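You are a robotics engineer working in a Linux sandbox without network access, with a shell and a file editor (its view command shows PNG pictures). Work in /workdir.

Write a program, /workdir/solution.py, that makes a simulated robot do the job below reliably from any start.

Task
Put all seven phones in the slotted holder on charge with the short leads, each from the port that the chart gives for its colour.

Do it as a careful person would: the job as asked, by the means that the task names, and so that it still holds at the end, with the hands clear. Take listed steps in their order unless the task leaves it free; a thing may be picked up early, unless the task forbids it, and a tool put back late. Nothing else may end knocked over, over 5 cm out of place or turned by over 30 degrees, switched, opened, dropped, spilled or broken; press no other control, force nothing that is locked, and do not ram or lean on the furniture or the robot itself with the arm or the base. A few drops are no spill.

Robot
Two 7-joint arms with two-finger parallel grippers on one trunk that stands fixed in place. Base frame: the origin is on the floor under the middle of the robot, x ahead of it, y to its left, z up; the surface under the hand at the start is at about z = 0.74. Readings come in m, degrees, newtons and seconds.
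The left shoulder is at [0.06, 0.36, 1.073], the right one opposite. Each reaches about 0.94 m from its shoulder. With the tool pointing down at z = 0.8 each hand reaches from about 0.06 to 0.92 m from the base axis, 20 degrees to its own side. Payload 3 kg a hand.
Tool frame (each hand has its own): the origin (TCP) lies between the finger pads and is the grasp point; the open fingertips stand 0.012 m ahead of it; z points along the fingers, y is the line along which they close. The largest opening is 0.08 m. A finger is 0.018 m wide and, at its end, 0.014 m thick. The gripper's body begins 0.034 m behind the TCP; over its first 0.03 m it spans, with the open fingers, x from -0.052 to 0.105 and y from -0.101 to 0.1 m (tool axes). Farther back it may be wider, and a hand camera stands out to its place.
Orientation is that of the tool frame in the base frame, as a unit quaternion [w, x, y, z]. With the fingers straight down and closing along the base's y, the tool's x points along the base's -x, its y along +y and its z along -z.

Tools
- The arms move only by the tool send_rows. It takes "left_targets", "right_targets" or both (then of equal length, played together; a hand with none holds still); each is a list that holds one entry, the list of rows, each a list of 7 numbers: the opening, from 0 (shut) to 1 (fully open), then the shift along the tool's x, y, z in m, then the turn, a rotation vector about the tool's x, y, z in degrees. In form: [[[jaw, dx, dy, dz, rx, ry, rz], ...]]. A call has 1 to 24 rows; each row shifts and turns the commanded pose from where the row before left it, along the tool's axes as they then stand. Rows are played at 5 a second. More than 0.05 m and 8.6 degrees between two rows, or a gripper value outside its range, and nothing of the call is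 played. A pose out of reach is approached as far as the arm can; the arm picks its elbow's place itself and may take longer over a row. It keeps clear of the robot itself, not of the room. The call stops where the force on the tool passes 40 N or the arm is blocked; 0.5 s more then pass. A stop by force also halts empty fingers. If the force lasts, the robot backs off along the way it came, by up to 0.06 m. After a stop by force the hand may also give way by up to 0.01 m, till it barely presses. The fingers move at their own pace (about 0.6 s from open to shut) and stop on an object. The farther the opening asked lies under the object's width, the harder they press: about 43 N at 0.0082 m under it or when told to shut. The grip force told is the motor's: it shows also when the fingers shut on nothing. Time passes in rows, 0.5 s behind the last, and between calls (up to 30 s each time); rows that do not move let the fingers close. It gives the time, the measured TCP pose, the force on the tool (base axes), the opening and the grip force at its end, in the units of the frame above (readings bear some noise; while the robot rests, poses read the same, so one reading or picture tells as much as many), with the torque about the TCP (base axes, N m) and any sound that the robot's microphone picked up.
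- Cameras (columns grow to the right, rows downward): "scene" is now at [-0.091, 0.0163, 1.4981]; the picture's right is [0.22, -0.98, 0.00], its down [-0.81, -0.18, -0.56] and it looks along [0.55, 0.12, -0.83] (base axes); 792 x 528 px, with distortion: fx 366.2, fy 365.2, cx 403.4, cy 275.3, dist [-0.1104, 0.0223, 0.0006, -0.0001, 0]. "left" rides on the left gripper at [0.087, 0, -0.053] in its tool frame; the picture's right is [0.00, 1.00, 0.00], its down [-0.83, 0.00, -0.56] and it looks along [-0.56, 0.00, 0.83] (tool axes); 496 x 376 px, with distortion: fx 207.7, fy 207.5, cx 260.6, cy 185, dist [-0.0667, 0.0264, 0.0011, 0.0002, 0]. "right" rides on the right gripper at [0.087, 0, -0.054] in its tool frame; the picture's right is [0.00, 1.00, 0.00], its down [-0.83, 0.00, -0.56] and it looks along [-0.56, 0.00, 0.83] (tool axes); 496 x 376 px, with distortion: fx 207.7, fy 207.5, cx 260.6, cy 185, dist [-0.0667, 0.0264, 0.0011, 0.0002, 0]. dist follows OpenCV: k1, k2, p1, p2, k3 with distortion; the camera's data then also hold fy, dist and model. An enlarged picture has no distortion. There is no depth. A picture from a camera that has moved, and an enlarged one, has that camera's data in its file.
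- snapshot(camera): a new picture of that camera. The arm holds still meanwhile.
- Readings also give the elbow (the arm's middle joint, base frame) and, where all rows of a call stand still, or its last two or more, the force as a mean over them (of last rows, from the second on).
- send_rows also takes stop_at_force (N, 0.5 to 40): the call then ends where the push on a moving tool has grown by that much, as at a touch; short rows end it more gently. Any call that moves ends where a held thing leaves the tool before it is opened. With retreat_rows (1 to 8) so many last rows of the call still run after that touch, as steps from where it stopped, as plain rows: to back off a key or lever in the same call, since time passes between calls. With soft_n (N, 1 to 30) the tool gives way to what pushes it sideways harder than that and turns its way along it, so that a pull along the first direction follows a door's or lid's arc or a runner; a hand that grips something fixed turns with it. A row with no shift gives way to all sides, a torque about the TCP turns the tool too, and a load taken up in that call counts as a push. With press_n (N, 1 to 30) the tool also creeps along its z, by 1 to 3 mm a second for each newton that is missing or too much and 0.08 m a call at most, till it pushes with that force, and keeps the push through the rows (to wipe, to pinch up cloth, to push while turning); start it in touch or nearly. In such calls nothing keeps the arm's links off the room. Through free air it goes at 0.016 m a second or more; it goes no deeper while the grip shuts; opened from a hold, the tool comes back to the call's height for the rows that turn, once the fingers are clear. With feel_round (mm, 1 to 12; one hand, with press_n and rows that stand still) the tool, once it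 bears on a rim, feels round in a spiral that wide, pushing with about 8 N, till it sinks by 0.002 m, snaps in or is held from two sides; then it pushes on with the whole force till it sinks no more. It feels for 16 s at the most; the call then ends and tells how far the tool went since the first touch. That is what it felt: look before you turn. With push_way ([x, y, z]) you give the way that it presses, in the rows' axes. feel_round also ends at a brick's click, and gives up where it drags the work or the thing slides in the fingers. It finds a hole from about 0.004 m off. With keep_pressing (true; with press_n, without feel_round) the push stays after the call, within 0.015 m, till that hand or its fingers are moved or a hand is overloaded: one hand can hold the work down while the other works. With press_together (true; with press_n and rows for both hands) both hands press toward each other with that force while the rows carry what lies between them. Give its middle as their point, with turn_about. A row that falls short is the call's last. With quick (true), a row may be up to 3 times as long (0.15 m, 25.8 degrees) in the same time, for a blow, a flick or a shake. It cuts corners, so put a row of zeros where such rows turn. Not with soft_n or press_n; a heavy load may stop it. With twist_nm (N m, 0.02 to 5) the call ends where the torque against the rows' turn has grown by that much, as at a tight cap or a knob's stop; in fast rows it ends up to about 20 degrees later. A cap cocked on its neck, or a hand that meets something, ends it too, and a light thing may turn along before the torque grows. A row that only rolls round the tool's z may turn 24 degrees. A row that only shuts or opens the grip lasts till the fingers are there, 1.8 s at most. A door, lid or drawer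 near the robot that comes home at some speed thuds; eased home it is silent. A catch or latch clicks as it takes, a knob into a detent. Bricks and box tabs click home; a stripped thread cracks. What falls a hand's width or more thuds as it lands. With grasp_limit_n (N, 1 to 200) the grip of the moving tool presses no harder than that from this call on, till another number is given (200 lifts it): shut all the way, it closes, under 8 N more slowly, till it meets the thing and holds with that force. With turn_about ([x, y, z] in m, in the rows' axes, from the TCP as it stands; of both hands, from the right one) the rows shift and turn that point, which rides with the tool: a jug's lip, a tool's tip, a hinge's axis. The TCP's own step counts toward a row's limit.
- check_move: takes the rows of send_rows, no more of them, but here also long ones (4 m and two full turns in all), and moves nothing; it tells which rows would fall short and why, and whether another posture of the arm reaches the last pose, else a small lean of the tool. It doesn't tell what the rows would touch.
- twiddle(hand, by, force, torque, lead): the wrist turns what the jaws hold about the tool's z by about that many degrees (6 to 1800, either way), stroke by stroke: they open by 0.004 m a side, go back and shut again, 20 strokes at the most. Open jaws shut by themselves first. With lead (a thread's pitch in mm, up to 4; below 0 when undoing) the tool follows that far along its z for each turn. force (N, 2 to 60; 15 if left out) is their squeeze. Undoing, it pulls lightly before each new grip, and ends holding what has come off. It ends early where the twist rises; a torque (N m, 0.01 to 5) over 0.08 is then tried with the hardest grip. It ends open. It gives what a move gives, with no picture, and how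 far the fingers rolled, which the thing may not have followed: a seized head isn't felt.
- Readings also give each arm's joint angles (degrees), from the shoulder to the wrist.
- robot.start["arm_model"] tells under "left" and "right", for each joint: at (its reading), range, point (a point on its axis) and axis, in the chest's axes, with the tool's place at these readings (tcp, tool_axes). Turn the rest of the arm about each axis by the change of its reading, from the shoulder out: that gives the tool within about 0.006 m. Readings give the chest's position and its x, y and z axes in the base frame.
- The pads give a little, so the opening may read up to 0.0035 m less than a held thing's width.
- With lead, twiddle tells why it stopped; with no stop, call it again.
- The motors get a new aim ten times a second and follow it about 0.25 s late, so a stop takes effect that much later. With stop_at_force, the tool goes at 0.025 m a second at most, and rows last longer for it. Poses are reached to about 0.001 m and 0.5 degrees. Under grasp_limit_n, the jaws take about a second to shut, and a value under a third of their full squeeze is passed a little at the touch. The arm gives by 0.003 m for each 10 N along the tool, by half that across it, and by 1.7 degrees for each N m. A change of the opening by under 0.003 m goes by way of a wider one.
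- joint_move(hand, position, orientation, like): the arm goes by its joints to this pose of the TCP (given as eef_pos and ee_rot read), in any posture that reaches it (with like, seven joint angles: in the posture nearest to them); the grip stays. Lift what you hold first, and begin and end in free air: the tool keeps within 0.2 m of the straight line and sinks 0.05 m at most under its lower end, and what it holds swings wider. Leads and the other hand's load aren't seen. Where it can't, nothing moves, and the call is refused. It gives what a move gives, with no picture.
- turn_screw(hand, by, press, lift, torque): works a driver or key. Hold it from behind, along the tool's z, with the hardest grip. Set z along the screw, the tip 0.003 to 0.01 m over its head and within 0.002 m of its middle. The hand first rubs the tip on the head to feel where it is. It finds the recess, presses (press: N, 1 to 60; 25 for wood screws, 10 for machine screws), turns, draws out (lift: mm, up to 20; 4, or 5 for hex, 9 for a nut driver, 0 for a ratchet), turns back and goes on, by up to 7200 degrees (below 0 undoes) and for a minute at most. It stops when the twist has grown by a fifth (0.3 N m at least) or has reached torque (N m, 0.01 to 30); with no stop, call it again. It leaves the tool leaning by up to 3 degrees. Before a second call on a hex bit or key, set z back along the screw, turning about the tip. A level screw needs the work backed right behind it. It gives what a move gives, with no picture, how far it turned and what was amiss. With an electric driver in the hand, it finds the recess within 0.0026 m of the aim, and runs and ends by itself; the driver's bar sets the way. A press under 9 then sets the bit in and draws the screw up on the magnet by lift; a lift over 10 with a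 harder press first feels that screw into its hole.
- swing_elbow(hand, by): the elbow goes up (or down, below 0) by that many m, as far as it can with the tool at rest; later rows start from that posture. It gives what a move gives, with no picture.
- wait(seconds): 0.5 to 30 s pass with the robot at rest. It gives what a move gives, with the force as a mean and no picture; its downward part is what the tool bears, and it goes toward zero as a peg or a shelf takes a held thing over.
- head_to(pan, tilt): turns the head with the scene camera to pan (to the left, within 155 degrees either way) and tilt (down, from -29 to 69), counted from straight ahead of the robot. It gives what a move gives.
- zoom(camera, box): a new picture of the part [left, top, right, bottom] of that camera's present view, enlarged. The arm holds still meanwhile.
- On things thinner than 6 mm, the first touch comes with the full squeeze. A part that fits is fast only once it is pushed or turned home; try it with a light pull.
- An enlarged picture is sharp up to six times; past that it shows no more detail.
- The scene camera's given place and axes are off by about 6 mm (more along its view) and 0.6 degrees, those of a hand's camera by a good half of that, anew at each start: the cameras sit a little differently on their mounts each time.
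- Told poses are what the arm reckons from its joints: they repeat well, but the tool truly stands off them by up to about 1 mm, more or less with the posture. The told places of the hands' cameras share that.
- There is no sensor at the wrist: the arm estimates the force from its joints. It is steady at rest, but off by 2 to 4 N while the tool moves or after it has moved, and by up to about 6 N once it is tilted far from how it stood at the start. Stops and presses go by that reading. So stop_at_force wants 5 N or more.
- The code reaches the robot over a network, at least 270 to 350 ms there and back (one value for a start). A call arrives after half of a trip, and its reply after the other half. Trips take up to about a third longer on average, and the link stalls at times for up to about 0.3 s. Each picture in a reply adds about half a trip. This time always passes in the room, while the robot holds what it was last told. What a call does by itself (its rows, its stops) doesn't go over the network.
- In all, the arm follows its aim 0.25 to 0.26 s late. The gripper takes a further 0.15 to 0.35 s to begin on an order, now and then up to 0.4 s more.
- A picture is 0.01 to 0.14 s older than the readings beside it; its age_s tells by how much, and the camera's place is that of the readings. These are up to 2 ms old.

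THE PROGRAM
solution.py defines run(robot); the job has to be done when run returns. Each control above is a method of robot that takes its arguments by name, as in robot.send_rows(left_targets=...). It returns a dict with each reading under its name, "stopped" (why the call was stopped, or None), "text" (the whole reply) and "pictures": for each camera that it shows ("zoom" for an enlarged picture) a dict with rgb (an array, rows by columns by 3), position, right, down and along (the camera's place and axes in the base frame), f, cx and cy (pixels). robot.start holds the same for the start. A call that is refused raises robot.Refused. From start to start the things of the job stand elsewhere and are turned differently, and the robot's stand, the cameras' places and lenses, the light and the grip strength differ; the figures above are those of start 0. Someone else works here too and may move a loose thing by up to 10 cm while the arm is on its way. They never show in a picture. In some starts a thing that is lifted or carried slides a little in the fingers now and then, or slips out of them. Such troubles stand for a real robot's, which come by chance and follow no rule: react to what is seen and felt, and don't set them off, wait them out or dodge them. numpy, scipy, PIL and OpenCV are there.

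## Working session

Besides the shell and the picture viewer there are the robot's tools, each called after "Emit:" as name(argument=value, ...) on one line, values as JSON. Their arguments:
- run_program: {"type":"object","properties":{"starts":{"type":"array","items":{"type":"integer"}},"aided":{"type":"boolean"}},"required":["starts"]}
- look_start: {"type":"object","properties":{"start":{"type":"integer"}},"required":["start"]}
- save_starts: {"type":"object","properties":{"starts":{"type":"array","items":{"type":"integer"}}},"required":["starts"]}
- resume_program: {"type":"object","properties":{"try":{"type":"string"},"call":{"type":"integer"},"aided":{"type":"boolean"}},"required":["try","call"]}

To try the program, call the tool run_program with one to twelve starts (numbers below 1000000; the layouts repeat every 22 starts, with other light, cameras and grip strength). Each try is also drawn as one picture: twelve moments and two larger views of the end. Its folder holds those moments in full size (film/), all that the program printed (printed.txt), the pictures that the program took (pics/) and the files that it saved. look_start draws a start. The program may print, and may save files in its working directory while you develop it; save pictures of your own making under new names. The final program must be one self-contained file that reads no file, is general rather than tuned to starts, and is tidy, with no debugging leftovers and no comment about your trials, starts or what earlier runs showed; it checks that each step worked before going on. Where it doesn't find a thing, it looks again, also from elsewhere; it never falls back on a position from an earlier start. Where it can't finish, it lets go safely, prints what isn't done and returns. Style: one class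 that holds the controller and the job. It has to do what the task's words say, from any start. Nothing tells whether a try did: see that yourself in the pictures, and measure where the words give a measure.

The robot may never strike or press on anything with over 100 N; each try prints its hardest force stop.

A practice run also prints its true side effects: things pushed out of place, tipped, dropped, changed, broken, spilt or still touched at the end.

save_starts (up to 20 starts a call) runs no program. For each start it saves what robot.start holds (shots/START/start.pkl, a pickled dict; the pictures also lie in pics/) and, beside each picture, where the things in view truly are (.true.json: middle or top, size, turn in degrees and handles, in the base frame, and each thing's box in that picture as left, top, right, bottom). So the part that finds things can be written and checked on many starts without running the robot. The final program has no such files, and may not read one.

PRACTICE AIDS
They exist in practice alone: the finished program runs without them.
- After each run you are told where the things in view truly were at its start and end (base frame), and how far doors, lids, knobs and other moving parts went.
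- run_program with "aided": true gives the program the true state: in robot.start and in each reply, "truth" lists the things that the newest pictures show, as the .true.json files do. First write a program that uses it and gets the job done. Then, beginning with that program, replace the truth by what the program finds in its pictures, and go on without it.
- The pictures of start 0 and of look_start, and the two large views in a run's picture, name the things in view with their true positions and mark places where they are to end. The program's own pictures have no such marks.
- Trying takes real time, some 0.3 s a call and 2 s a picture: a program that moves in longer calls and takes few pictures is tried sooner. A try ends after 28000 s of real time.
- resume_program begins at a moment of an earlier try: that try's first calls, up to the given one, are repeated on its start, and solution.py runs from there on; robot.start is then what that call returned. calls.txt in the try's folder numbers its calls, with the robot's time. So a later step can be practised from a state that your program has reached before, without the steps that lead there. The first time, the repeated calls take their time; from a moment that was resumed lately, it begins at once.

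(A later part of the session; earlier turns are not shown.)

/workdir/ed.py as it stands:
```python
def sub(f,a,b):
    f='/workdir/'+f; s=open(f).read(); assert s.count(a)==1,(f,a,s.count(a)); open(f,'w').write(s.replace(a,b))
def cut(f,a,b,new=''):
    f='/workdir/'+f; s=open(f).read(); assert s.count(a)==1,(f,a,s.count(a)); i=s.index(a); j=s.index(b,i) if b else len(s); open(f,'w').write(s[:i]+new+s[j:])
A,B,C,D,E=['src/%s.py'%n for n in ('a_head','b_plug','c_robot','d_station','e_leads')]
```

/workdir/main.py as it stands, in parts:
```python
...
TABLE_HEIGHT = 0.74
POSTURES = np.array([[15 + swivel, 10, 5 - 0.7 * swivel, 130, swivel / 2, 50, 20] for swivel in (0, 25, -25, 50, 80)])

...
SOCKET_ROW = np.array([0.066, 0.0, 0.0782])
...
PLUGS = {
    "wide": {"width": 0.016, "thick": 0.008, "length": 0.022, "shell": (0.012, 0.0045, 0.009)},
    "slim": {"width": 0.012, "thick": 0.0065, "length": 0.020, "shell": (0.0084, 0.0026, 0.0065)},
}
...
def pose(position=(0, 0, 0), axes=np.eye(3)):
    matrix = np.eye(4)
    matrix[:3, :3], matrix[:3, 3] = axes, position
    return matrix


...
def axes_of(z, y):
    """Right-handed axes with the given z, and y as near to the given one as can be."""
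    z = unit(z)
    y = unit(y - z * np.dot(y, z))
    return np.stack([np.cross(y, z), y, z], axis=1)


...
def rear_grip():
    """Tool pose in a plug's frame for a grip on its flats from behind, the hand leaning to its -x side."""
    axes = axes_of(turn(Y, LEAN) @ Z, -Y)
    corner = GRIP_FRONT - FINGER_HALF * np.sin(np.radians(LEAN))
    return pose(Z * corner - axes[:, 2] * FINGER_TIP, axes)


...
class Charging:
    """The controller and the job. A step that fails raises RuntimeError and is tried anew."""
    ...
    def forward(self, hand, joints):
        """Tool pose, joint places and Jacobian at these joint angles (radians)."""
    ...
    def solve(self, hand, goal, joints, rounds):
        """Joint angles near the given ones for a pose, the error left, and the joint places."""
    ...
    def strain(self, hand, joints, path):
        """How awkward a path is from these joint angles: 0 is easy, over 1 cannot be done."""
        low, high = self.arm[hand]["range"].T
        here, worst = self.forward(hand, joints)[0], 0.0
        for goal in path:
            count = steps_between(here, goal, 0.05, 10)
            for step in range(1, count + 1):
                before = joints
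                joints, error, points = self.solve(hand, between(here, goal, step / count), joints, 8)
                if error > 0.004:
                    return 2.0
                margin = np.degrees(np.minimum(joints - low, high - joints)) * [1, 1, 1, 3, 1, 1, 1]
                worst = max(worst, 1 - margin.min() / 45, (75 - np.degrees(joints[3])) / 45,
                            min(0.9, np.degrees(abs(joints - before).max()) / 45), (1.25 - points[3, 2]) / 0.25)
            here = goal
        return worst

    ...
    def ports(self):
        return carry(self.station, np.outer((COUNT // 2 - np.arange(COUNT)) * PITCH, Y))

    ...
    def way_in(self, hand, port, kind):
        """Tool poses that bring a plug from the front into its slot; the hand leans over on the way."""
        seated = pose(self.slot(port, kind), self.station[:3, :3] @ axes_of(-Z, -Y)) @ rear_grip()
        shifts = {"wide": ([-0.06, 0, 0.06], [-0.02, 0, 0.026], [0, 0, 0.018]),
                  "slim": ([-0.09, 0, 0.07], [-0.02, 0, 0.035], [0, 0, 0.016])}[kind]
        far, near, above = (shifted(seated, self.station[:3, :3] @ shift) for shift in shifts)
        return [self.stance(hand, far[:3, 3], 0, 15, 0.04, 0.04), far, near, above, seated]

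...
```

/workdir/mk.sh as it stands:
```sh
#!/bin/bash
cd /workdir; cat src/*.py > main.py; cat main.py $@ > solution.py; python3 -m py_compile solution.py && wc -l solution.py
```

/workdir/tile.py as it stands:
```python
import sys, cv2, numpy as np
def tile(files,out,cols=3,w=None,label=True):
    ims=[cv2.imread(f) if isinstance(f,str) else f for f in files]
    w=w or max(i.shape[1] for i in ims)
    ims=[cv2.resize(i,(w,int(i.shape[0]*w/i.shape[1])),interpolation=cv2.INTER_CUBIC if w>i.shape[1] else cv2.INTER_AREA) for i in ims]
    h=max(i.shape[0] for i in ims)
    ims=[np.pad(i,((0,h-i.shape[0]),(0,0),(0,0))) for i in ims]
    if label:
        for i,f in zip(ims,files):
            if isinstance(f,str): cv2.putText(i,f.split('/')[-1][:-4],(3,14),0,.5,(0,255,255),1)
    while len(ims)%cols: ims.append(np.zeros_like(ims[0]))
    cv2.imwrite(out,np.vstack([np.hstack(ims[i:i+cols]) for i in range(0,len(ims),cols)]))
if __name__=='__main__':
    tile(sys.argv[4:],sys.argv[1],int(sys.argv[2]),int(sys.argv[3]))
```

```bash
cd /workdir && python3 - <<'EOF'
from ed import *
cut(A,"POSTURES =","\nCOUNT =","""POSTURES = np.array([[15, 10, 5, 130, 0, 50, 20], [40, 10, -12, 130, 12, 50, 20], [-10, 10, 22, 130, -12, 50, 20],
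                     [-30, 35, 60, 135, -50, 55, 40], [-50, 60, 75, 140, -80, 75, 50], [65, 10, -30, 130, 25, 50, 20]])
""")
sub(C,"(1.25 - points[3, 2]) / 0.25)","(1.2 - points[3, 2]) / 0.25,\n                            (0.33 - np.hypot(*points[3, :2])) / 0.16)")
EOF
./mk.sh dev.py; time python3 t28.py
```

```text
1300 solution.py
(0.568, 0.115)
   7 r slim 2.81/2.41 bright 0.78 1 ins:r0.77 bleft 1.64 S5 inw:l1.29
   6 l wide 2.55/2.15 bright 0.89 1 ins:r0.89 bleft 1.27 S4 inw:l1.00
   5 l wide 2.75/2.35 bright 0.62 1 bleft 1.25 S4 inw:l0.98
   4 l wide 2.43/2.03 bright 0.83 1 ins:r0.83 bleft 1.12 1 inw:l1.11
   3 l wide 2.58/2.18 bright 0.62 S2 bleft 0.99 1 inw:l0.99
   2 l wide 2.19/1.79 bright 0.69 1 bleft 2.00 1 inw:l2.00
   1 l wide 2.00/1.60 bleft 2.00 1 inw:l2.00
(0.568, 0.065)
   7 r slim 2.81/2.41 bright 0.85 1 ins:r0.84 bleft 1.33 S5 inw:l1.00
   6 l wide 2.56/2.16 bright 0.94 1 ins:r0.94 bleft 1.28 S4 inw:l1.00
   5 l wide 2.80/2.40 bright 0.71 1 ins:r0.70 bleft 1.28 S4 inw:l1.00
   4 l wide 2.52/2.12 bright 0.91 1 ins:r0.91 bleft 2.00 1 inw:l2.00
   3 l wide 2.71/2.31 bleft 1.23 1 inw:l1.24
   2 l wide 2.36/1.96 bright 0.78 1 ins:r0.78 bleft 1.14 1 inw:l1.14
   1 l wide 2.24/1.84 bright 0.64 1 bleft 2.00 1 inw:l2.00
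(0.568, -0.085)
   7 l wide 2.31/1.91 bright 0.84 1 ins:r0.84 bleft 0.83 1 inw:l0.83
   6 l wide 2.25/1.85 bright 0.81 1 ins:r0.81 bleft 0.85 1 inw:l0.85
   5 l wide 2.46/2.06 bright 0.86 1 ins:r0.90 bleft 1.11 S4 inw:l0.89
   4 l wide 2.53/2.13 bright 0.73 1 ins:r0.73 bleft 1.32 S5 inw:l0.99
   3 l wide 2.81/2.41 bright 0.85 1 ins:r0.84 bleft 1.33 S5 inw:l1.00
   2 l wide 2.56/2.16 bright 0.94 1 ins:r0.94 bleft 1.33 S5 inw:l1.00
   1 l wide 2.55/2.15 bright 0.87 1 ins:r0.87 bleft 1.33 S5 inw:l1.00
(0.618, -0.035)
   7 l wide 2.27/1.87 bright 0.78 1 ins:r0.77 bleft 0.78 1 inw:l0.78
   6 l wide 2.21/1.81 bright 0.76 S3 bleft 0.86 1 inw:l0.86
   5 l wide 2.45/2.05 bright 0.75 1 ins:r0.73 bleft 1.10 S4 inw:l0.87
   4 l wide 2.34/1.94 bright 0.63 1 bleft 1.20 S4 inw:l0.98
   3 l wide 2.59/2.19 bright 0.61 S2 bleft 1.22 S5 inw:l0.89
   2 l wide 2.32/1.92 bright 0.77 1 ins:r0.75 bleft 1.21 S5 inw:l0.88
   1 l wide 2.27/1.87 bright 0.69 S2 bleft 1.19 S5 inw:l0.86
(0.718, 0.065)
   7 l wide 1.94/1.54
   6 l wide 1.87/1.47
   5 l wide 2.09/1.69 bleft 0.66 1
   4 l wide 1.77/1.37 bleft 0.63 1
   3 l wide 2.07/1.67 bright 0.67 1 bleft 0.86 S4
   2 l wide 1.73/1.33 bleft 0.85 1 inw:l0.85
   1 l wide 1.63/1.23 bleft 0.87 S5
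real	0m30.923s
user	0m31.038s
sys	0m0.052s
```

```bash
cd /workdir && cat > t33.py <<'EOF'
from dv import *
import main
c=Charging(R); h='left'
lo,hi=np.degrees(c.arm[h]['range'].T)
def sweep(goal,j0):
    out=[]
    for sgn in (1,-1):
        j=j0.copy(); prev=None
        for k in range(80):
            t,p,J=c.forward(h,j); n=np.linalg.svd(J)[2][-1]
            n=n*(np.sign(n@prev) if prev is not None else sgn); prev=n
            j2,e,p=c.solve(h,goal,np.clip(j+n*.08,*c.arm[h]['range'].T),10)
            if e>.002 or abs(j2-j).max()<.02: break
            j=j2; out.append((j,p[3]))
    return out
rng=np.random.default_rng(0)
for x,z,name in ((0.568,0.802,'port'),(0.634,0.880,'sock')):
 for y in (0.23,0.1,0,-0.15):
  print(name,y)
  for lean in (45,38,30):
    main.LEAN=lean
    goal=pose([x,y,z],axes_of(-Z,-Y))@rear_grip(); S=[]
    for k in range(30):
        j,e,p=c.solve(h,goal,np.radians(rng.uniform([-70,-30,-90,100,-150,-20,-190],[120,80,90,150,150,80,100])),60)
        if e<.002 and all(abs(j-o[0]).max()>.2 for o in S): S+=sweep(goal,j)+[(j,p[3])]
    res={}
    for j,el in S:
        q=np.degrees(j); m=np.minimum(q-lo,hi-q); m[3]*=3
        if el[2]<1.05 or np.hypot(*el[:2])<.25 or q[1]<-20: continue
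        key=('in' if q[4]>90 else 'out' if q[4]<-90 else 'plain')+('F' if q[6]<-120 else '')
        if m.min()>res.get(key,(0,))[0]: res[key]=(m.min(),q.round().astype(int).tolist(),el.round(2).tolist())
    print('  ',lean,*[' %s %.0f %s %s'%(k,*v) for k,v in sorted(res.items(),key=lambda kv:-kv[1][0])[:3]])
print(c.arm[h]['points'],c.arm[h]['tool'][:3,3])
EOF
python3 t33.py | sed 's/, /,/g'
```

```text
port 0.23
   45  out 20 [-70,71,72,145,-144,60,98] [0.24,0.62,1.15]  outF 12 [18,20,-3,134,-152,20,-196] [0.24,0.31,1.34]
   38  out 27 [-70,72,74,143,-134,60,91] [0.24,0.62,1.15]  outF 13 [28,22,-15,129,-151,8,-194] [0.24,0.29,1.34]  in 7 [71,35,-46,128,157,7,-118] [0.19,0.16,1.3]
   30  in 37 [68,34,-40,130,119,4,-81] [0.19,0.17,1.3]  out 33 [-67,66,74,139,-120,55,86] [0.25,0.6,1.18]  outF 14 [35,27,-24,122,-150,-5,-193] [0.25,0.27,1.32]
port 0.1
   45  outF 22 [69,34,-42,122,-135,8,-187] [0.19,0.17,1.3]  out 18 [-49,80,75,137,-141,76,101] [0.33,0.55,1.11]  plain 2 [62,38,-21,137,41,-31,7] [0.2,0.15,1.27]
   38  outF 25 [69,38,-45,117,-137,-4,-184] [0.2,0.16,1.29]  out 21 [-49,78,76,135,-131,73,97] [0.33,0.54,1.12]  plain 12 [64,35,-23,136,43,-21,4] [0.2,0.16,1.29]
   30  plain 26 [64,32,-42,132,-59,-7,92] [0.21,0.19,1.31]  out 25 [-47,74,76,131,-119,68,94] [0.33,0.53,1.14]  in 17 [55,37,-18,109,145,-16,-105] [0.23,0.17,1.28]
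port 0
   45  out 15 [-32,82,76,126,-137,81,104] [0.37,0.46,1.1]
   38  out 18 [-32,81,77,124,-128,78,101] [0.37,0.46,1.11]  in 7 [58,44,-7,104,107,-26,-60] [0.21,0.13,1.24]
   30  plain 37 [64,34,-31,124,-41,4,82] [0.2,0.17,1.3]  out 21 [-30,75,76,120,-116,72,98] [0.37,0.45,1.13]  in 6 [59,47,-17,89,158,-27,-113] [0.23,0.13,1.23]
port -0.15
   45  plain 2 [60,43,-14,100,-73,26,117] [0.21,0.13,1.25]
   38  plain 18 [60,43,-16,100,-56,22,101] [0.21,0.13,1.25]  out 17 [-6,82,76,100,-123,80,102] [0.38,0.31,1.09]
   30  plain 37 [60,43,-15,100,-36,22,82] [0.22,0.13,1.25]  out 21 [-4,77,72,96,-109,73,98] [0.38,0.3,1.12]
sock 0.23
   45  out 30 [-68,66,80,136,-130,55,89] [0.25,0.6,1.19]  in 17 [73,34,-52,121,147,4,-111] [0.19,0.17,1.31]  outF 14 [39,21,-29,121,-150,3,-194] [0.22,0.28,1.34]
   38  in 37 [73,33,-50,126,108,4,-72] [0.18,0.17,1.31]  out 35 [-66,63,80,133,-118,53,84] [0.25,0.59,1.21]  inF 18 [47,26,-27,115,146,-8,-122] [0.23,0.24,1.32]
   30  plain 43 [-18,18,24,130,-75,10,76] [0.23,0.38,1.35]  out 42 [-64,57,79,130,-103,50,77] [0.25,0.57,1.23]  outF 12 [43,30,-36,106,-151,-21,-190] [0.25,0.25,1.31]
sock 0.1
   45  out 25 [-48,72,82,128,-128,69,94] [0.32,0.53,1.16]  plain 15 [66,33,-29,127,57,-18,-15] [0.19,0.16,1.3]  outF 14 [73,38,-55,111,-127,-8,-195] [0.19,0.16,1.29]
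   38  plain 30 [63,28,-45,126,-59,-3,87] [0.2,0.21,1.33]  out 29 [-47,68,81,125,-117,65,90] [0.32,0.52,1.18]  outF 14 [67,41,-50,100,-150,-19,-171] [0.21,0.16,1.28]
   30  plain 45 [25,21,-4,124,-54,12,73] [0.23,0.28,1.34]  out 34 [-45,64,80,122,-104,62,85] [0.32,0.51,1.2]  outF 4 [58,42,-40,91,-158,-29,-166] [0.24,0.17,1.27]
sock 0
   45  out 22 [-32,77,82,118,-128,77,96] [0.37,0.45,1.13]  plain 11 [70,34,-43,115,-70,5,108] [0.19,0.17,1.3]  in 7 [61,44,-17,92,123,-26,-80] [0.22,0.13,1.25]
   38  plain 40 [65,31,-36,118,-43,7,79] [0.2,0.18,1.31]  out 26 [-30,72,80,115,-117,72,93] [0.36,0.44,1.16]  in 3 [59,47,-24,80,161,-30,-119] [0.23,0.14,1.23]
   30  plain 49 [44,27,-13,115,-39,17,70] [0.23,0.22,1.32]  out 31 [-29,67,78,111,-103,67,88] [0.36,0.43,1.18]
sock -0.15
   45  plain 24 [61,42,-21,94,-54,23,95] [0.21,0.14,1.26]  out 22 [-5,75,76,94,-122,76,97] [0.38,0.31,1.14]
   38  plain 42 [63,42,-23,94,-33,23,77] [0.21,0.14,1.26]  out 26 [-4,72,74,90,-111,73,93] [0.37,0.3,1.15]
   30  plain 56 [61,43,-21,91,-17,28,62] [0.22,0.14,1.25]  out 31 [-1,68,69,86,-97,69,88] [0.36,0.29,1.17]
[[0.0598 0.36   1.073 ]
 [0.0598 0.36   1.073 ]
 [0.009  0.3596 1.3849]
 [0.0902 0.3542 1.3981]
 [0.4422 0.3338 1.2251]
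 [0.4422 0.3338 1.2251]
 [0.5302 0.329  1.1182]] [0.5302 0.3291 1.0182]
```

```bash
cd /workdir && cat > t34.py <<'EOF'
from dv import *
import main
c=Charging(R); h='left'
seeds=[[15,10,5,130,0,50,20],[40,10,-12,130,12,50,20],[-10,10,22,130,-12,50,20],[60,35,-25,115,-40,20,70],[-45,75,77,128,-132,70,97],[-65,70,75,140,-135,60,90],[-20,65,70,115,-115,65,85],[-25,40,50,125,-100,40,80]]
for x in (.568,.618,.668,.718):
  for kind in PLUGS:
    print(x,kind)
    for y in (0.23,0.1,0,-0.1,-0.2):
        c.station=pose([x,y,0.802]); c.targets=c.sockets=c.ports()+SOCKET_ROW
        front,far,near,above,seated=c.way_in(h,3,kind); o=[]
        for s in seeds:
            j,e,p=c.solve(h,above,np.radians(s),40)
            o.append((max(c.strain(h,j,[seated]),c.strain(h,j,[near,far])) if e<.002 else 2,j,p[3]))
        b=min(o,key=lambda o:o[0])
        print('  %5.2f'%y,*['%.2f'%k[0] for k in o],np.degrees(b[1]).round().astype(int),b[2].round(2))
EOF
python3 t34.py
```

```text
0.568 wide
   0.23 2.00 2.00 2.00 2.00 0.56 0.56 0.80 2.00 [ -71   69   75  145 -141   60   97] [0.23 0.62 1.16]
   0.10 2.00 1.26 2.00 2.00 0.71 0.70 0.91 2.00 [ -49   74   76  138 -137   73  103] [0.32 0.54 1.14]
   0.00 2.00 1.34 2.00 1.26 0.77 0.76 0.93 2.00 [ -32   78   77  127 -134   80  105] [0.37 0.46 1.12]
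  -0.10 2.00 1.32 2.00 1.04 0.77 0.77 0.90 2.00 [ -15   81   77  112 -132   83  105] [0.38 0.36 1.1 ]
  -0.20 0.83 1.28 0.90 1.04 0.71 0.72 0.82 0.91 [   2   85   77   93 -130   84  102] [0.37 0.27 1.08]
0.568 slim
   0.23 2.00 0.92 2.00 2.00 0.36 0.34 0.48 2.00 [ -70   68   83  136 -128   58   86] [0.24 0.61 1.18]
   0.10 2.00 0.85 2.00 0.82 0.51 0.51 0.64 0.90 [ -49   72   84  129 -127   70   93] [0.32 0.53 1.16]
   0.00 0.86 0.81 0.90 0.67 0.59 0.59 0.70 0.82 [ -32   75   83  118 -126   76   95] [0.36 0.45 1.15]
  -0.10 0.65 0.85 0.73 0.69 0.60 0.61 0.70 0.78 [ -15   78   82  104 -126   80   95] [0.38 0.36 1.13]
  -0.20 0.60 0.96 0.62 0.83 0.63 0.62 0.63 0.69 [ 58  45 -13  84 -51  31  91] [0.23 0.13 1.24]
0.618 wide
   0.23 2.00 2.00 2.00 2.00 0.51 0.51 0.70 2.00 [ -66   72   74  137 -139   58   93] [0.25 0.61 1.15]
   0.10 1.23 1.04 2.00 1.31 0.61 0.61 0.80 2.00 [ -46   76   75  129 -136   69   98] [0.33 0.53 1.13]
   0.00 1.02 1.22 2.00 1.08 0.67 0.66 0.82 2.00 [ -30   79   76  119 -134   75  100] [0.37 0.45 1.11]
  -0.10 0.79 1.22 0.98 0.93 0.67 0.66 0.79 0.92 [ -14   83   77  104 -132   79  100] [0.39 0.36 1.09]
  -0.20 0.76 1.16 0.77 0.91 0.74 0.75 0.71 0.80 [   7   77   67   83 -121   72  101] [0.36 0.25 1.11]
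0.618 slim
   0.23 0.85 0.78 2.00 0.99 0.41 0.38 0.40 0.94 [ -64   70   81  127 -127   56   82] [0.27 0.6  1.17]
   0.10 0.80 0.76 0.96 0.63 0.46 0.45 0.55 0.76 [ -45   74   82  120 -126   67   88] [0.33 0.52 1.15]
   0.00 0.62 0.82 0.73 0.52 0.52 0.51 0.60 0.72 [ -29   76   81  109 -126   72   90] [0.37 0.44 1.14]
  -0.10 0.49 0.85 0.61 0.63 0.59 0.58 0.59 0.67 [ 55  40 -21  94 -53  19  89] [0.24 0.16 1.26]
  -0.20 0.55 0.89 0.50 0.73 0.68 0.67 0.52 0.58 [ 41  51   7  72 -64  39  89] [0.28 0.16 1.21]
0.668 wide
   0.23 2.00 0.98 2.00 2.00 0.48 0.48 0.60 2.00 [ -62   74   73  128 -137   55   88] [0.28 0.6  1.13]
   0.10 0.91 0.80 2.00 0.99 0.54 0.55 0.69 0.97 [ -43   77   74  120 -135   66   94] [0.34 0.52 1.12]
   0.00 0.87 1.02 2.00 0.86 0.61 0.62 0.71 0.89 [ -28   80   75  110 -133   71   96] [0.38 0.44 1.11]
  -0.10 0.69 1.05 0.83 0.77 0.69 0.70 0.68 0.80 [  -8   73   67   94 -123   66  100] [0.38 0.33 1.13]
  -0.20 0.64 0.98 0.63 0.75 0.79 0.80 0.61 0.67 [   9   80   67   73 -121   68   95] [0.36 0.23 1.1 ]
0.668 slim
   0.23 0.69 0.67 0.87 0.76 0.46 0.44 0.31 0.66 [ -55   61   73  116 -121   45   84] [0.29 0.55 1.2 ]
   0.10 0.42 0.60 0.69 0.43 0.51 0.50 0.45 0.63 [ 53  38 -40 110 -51  -5  80] [0.25 0.2  1.28]
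   0.00 0.39 0.71 0.56 0.45 0.57 0.56 0.49 0.60 [ 51  40 -28 100 -50   8  82] [0.25 0.18 1.27]
  -0.10 0.39 0.75 0.47 0.54 0.64 0.63 0.47 0.55 [ 50  47 -19  84 -45  20  80] [0.26 0.16 1.23]
  -0.20 0.46 0.75 0.41 0.59 0.74 0.74 0.61 0.45 [ 39  60   7  57 -58  41  80] [0.3  0.15 1.16]
0.718 wide
   0.23 0.88 0.86 2.00 2.00 0.55 0.54 0.48 0.88 [ -52   65   66  116 -131   44   92] [0.31 0.55 1.18]
   0.10 0.64 0.62 2.00 0.66 0.60 0.60 0.57 0.82 [ -35   68   66  109 -128   54   96] [0.35 0.47 1.16]
   0.00 0.64 0.79 0.89 0.61 0.66 0.67 0.59 0.76 [ -21   72   66   99 -125   59   96] [0.38 0.4  1.14]
  -0.10 0.54 0.84 0.66 0.58 0.74 0.75 0.55 0.67 [ 57  55 -28  85 -41  13  85] [0.26 0.13 1.19]
  -0.20 0.49 0.77 0.46 0.56 0.86 0.86 0.72 0.53 [ 43  65   1  58 -59  36  87] [0.29 0.14 1.13]
0.718 slim
   0.23 0.56 0.56 0.60 0.58 0.52 0.50 0.27 0.46 [ -49   65   71  105 -118   44   77] [0.31 0.53 1.18]
   0.10 0.31 0.42 0.46 0.31 0.57 0.56 0.33 0.49 [ 42  41 -29 101 -41   0  68] [0.28 0.22 1.26]
   0.00 0.25 0.55 0.39 0.31 0.63 0.61 0.42 0.48 [ 44  46 -23  89 -40  10  71] [0.28 0.19 1.24]
  -0.10 0.29 0.60 0.31 0.39 0.71 0.70 0.54 0.42 [ 45  54 -16  72 -37  23  70] [0.29 0.16 1.19]
  -0.20 2.00 2.00 2.00 2.00 2.00 2.00 2.00 2.00 [ 50  78 -28  31 -10  42  57] [0.3  0.15 1.04]
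```

```bash
cd /workdir && sed -n '/def take_out/,$p' src_old2/e_leads.py | head -190
```

```text
    def take_out(self, kind, slot):
        """Pulls a plug out and lays its lead on the mat."""
        (_, lean), hand = min((self.lean_for(hand, kind, slot), hand) for hand in HANDS)
        *way, seated = self.way_in(kind, slot, lean)
        log("take out", kind, hand)  # DBG
        self.jump(hand, shifted(way[0], Z * 0.03), seated)
        self.opening[hand] = 0.022
        self.go(hand, shifted(seated, self.station[:3, :3] @ [-0.05, 0, 0.006]))
        self.travel({hand: [shifted(seated, Z * 0.003), seated]}, step=0.005, stop_at_force=10)
        self.grip(hand, 0)
        if self.holding(hand, kind) != "thick":
            raise RuntimeError(f"the {kind} plug could not be gripped in its slot")
        self.load = hand
        self.go(hand, way[2], step=0.005)
        self.go(hand, way[1], way[0], step=0.02)
        self.lay_out(hand, DOWN, 0.15, 0.04)
        self.load = None
        self.withdraw(hand)

    def slot_open(self, slot):
        """Whether the head sees the dark hole of a slot, with no plug in it."""
        view = self.look("scene", slot, 0.03)
        grey = view["rgb"].mean(axis=2, dtype=np.float32)
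        hole = sample(grey, project(view, grid(pose(slot, self.station[:3, :3]), span(0.003, 0.0005), span(0.001, 0.0005))))
        return np.percentile(hole, 30) < 0.3 * np.percentile(grey, 90)

    def local(self, plug):  # DBG
        p = inverse(self.station) @ plug  # DBG
        return "[%.0f %.0f %.1f] head %.0f pitch %.0f roll %.0f" % (*(p[:2, 3] * 1000), (p[2, 3] - MAT_LEVEL) * 1000, np.degrees(np.arctan2(p[1, 2], p[0, 2])), np.degrees(np.arcsin(p[2, 2])), (np.degrees(np.arctan2(p[2, 0], p[2, 1])) + 90) % 180 - 90)  # DBG

    # The job

    def hardship(self, found):
        """How hard a sighted plug is to pick up."""
        share, kind, plug, view = found
        blocked = self.clearance(self.pick_pose(plug, kind), 0.026) < 0.005
        failures = sum(gap(plug, other)[0] < 0.01 for other in self.tried)
        x, y, _ = carry(inverse(self.station), plug[:3, 3])
        return (0.6 * self.crowding(view, plug, kind) + 5 * max(0, 0.85 - share) + 5 * blocked
                + 0.5 * failures + max(0.9 * (kind == "slim"), 0.6 * (y < 0)) + 4 * (x - LAY_LINE))

    def best_giver(self, plug, kind, slot):
        """The hand that should pick a plug, so that the other one can put it into the slot."""
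        usual = "left" if kind == "wide" else "right"

        def strain(hand):
            return max(self.pick_strain(hand, plug, kind)[0], self.lean_for(OTHER[hand], kind, slot)[0] - 0.2)
        own = strain(usual)
        return usual if own < 0.7 or own < strain(OTHER[usual]) + 0.1 else OTHER[usual]

    def plug_wide(self, port):
        """Takes the handiest lead and puts its wide plug into the port."""
        for _ in range(3):
            plugs = [found for found in distinct(self.survey(), 0) if found[0] > 0.55]
            if not plugs:
                raise RuntimeError("no free lead was found")
            plugs.sort(key=self.hardship)
            log("  hard", ["%.2f %s %.2f c%.2f %s" % (self.hardship(p), p[1], p[0], self.crowding(p[3], p[2], p[1]), self.local(p[2])[:16]) for p in plugs[:3]])  # DBG
            _, kind, plug, _ = plugs[0]
            if kind == "wide":
                hand = self.best_giver(plug, kind, self.ports()[port])
                held = self.pick(hand, kind, plug)
                if carry(inverse(self.station), plug[:3, 3])[0] > LAY_LINE + 0.045:
                    self.lay_out(hand, self.laying_axes(hand), 0.07, 0.14)
                self.plug_in(hand, kind, held, self.ports()[port])
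                return
            self.pick("right", kind, plug)
            self.lay_out("right", self.laying_axes("right"), 0.19, 0.014)
            self.load = None
            self.withdraw("right")
        raise RuntimeError("no wide plug could be got at")

    def plug_slim(self, port):
        """Finds the free end of the lead in the port and puts it into the phone; tells if it was found."""
        ends = self.free_ends(self.survey(), port)
        if not ends or ends[0][0] > 2.5:
            return False
        plug = ends[0][1]
        if self.clearance(self.pick_pose(plug, "slim"), 0.02) < 0.004:
            return False
        hand = self.best_giver(plug, "slim", self.targets[port])
        self.plug_in(hand, "slim", self.pick(hand, "slim", plug), self.targets[port])
        return True

    def withdraw(self, hand):
        """Opens the fingers a little and draws the hand back and up."""
        self.aim[hand] = self.tool(hand)
        if self.opening[hand] < 0.016:
            self.grip(hand, self.width(hand) + 0.01)
        if self.aim[hand][2, 3] < 1.0:
            back = self.aim[hand] @ pose([0, 0, -0.05])
            self.travel({hand: [back, shifted(back, [0, 0.03 * SIDE[hand], 0.07])]})

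    def recover(self, y):
        """After a failed step: sets down what is held, this far to the left, and clears the hands."""
        carrier, self.load = self.load, None
        for hand in sorted(HANDS, key=lambda hand: hand == carrier):
            self.aim[hand] = self.tool(hand)
            if hand == carrier and self.width(hand) > 0.003:
                self.put_down(hand, y)
            self.withdraw(hand)
            self.rest(hand)

    def connect(self, port):
        """Links a port with its phone, whatever is in the two slots now; tells whether that worked."""
        slots = {"wide": self.ports()[port], "slim": self.targets[port]}
        for _ in range(10):
            y = 0.12
            try:
                for hand in HANDS:
                    self.rest(hand)
                filled = [kind for kind, slot in slots.items() if not self.slot_open(slot)]
                log("PORT", port + 1, filled)  # DBG
                if len(filled) == 2:
                    return True
                if not filled:
                    self.plug_wide(port)
                    continue
                y = (COUNT // 2 - port) * PITCH - 0.05
                if filled == ["slim"] or not self.plug_slim(port):
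                    self.take_out(filled[0], slots[filled[0]])
            except RuntimeError as trouble:
                log("TROUBLE", trouble)  # DBG
                keep("trouble", [self.look(h, self.tool(h)[:3, 3], 0.05) for h in HANDS] + [self.wide_look()])  # DBG
                self.recover(y)
        return False

    def wide_look(self):  # DBG
        return self.look("scene", [self.at(x, y, z) for x, z in ((-0.27, -0.06), (0.07, 0.2)) for y in (-0.25, 0.25)])  # DBG

    def run(self):
        for hand in HANDS:
            self.rest(hand)
        self.find_station()
        phones = self.phone_colours(self.calibrate())
        self.targets = [self.sockets[phones.index(colour)] for colour in self.read_chart()]
        log(self.station[:3, 3], "yaw %.2f" % np.degrees(self.station[1, 0]), [self.correction[c][:3] * 1000 for c in self.correction])  # DBG
        for port in range(COUNT - 1, -1, -1):
            if not self.connect(port):
                print(f"Not done: port {port + 1}")
                break
        self.recover(0)
        keep("end", [self.wide_look()])  # DBG
```

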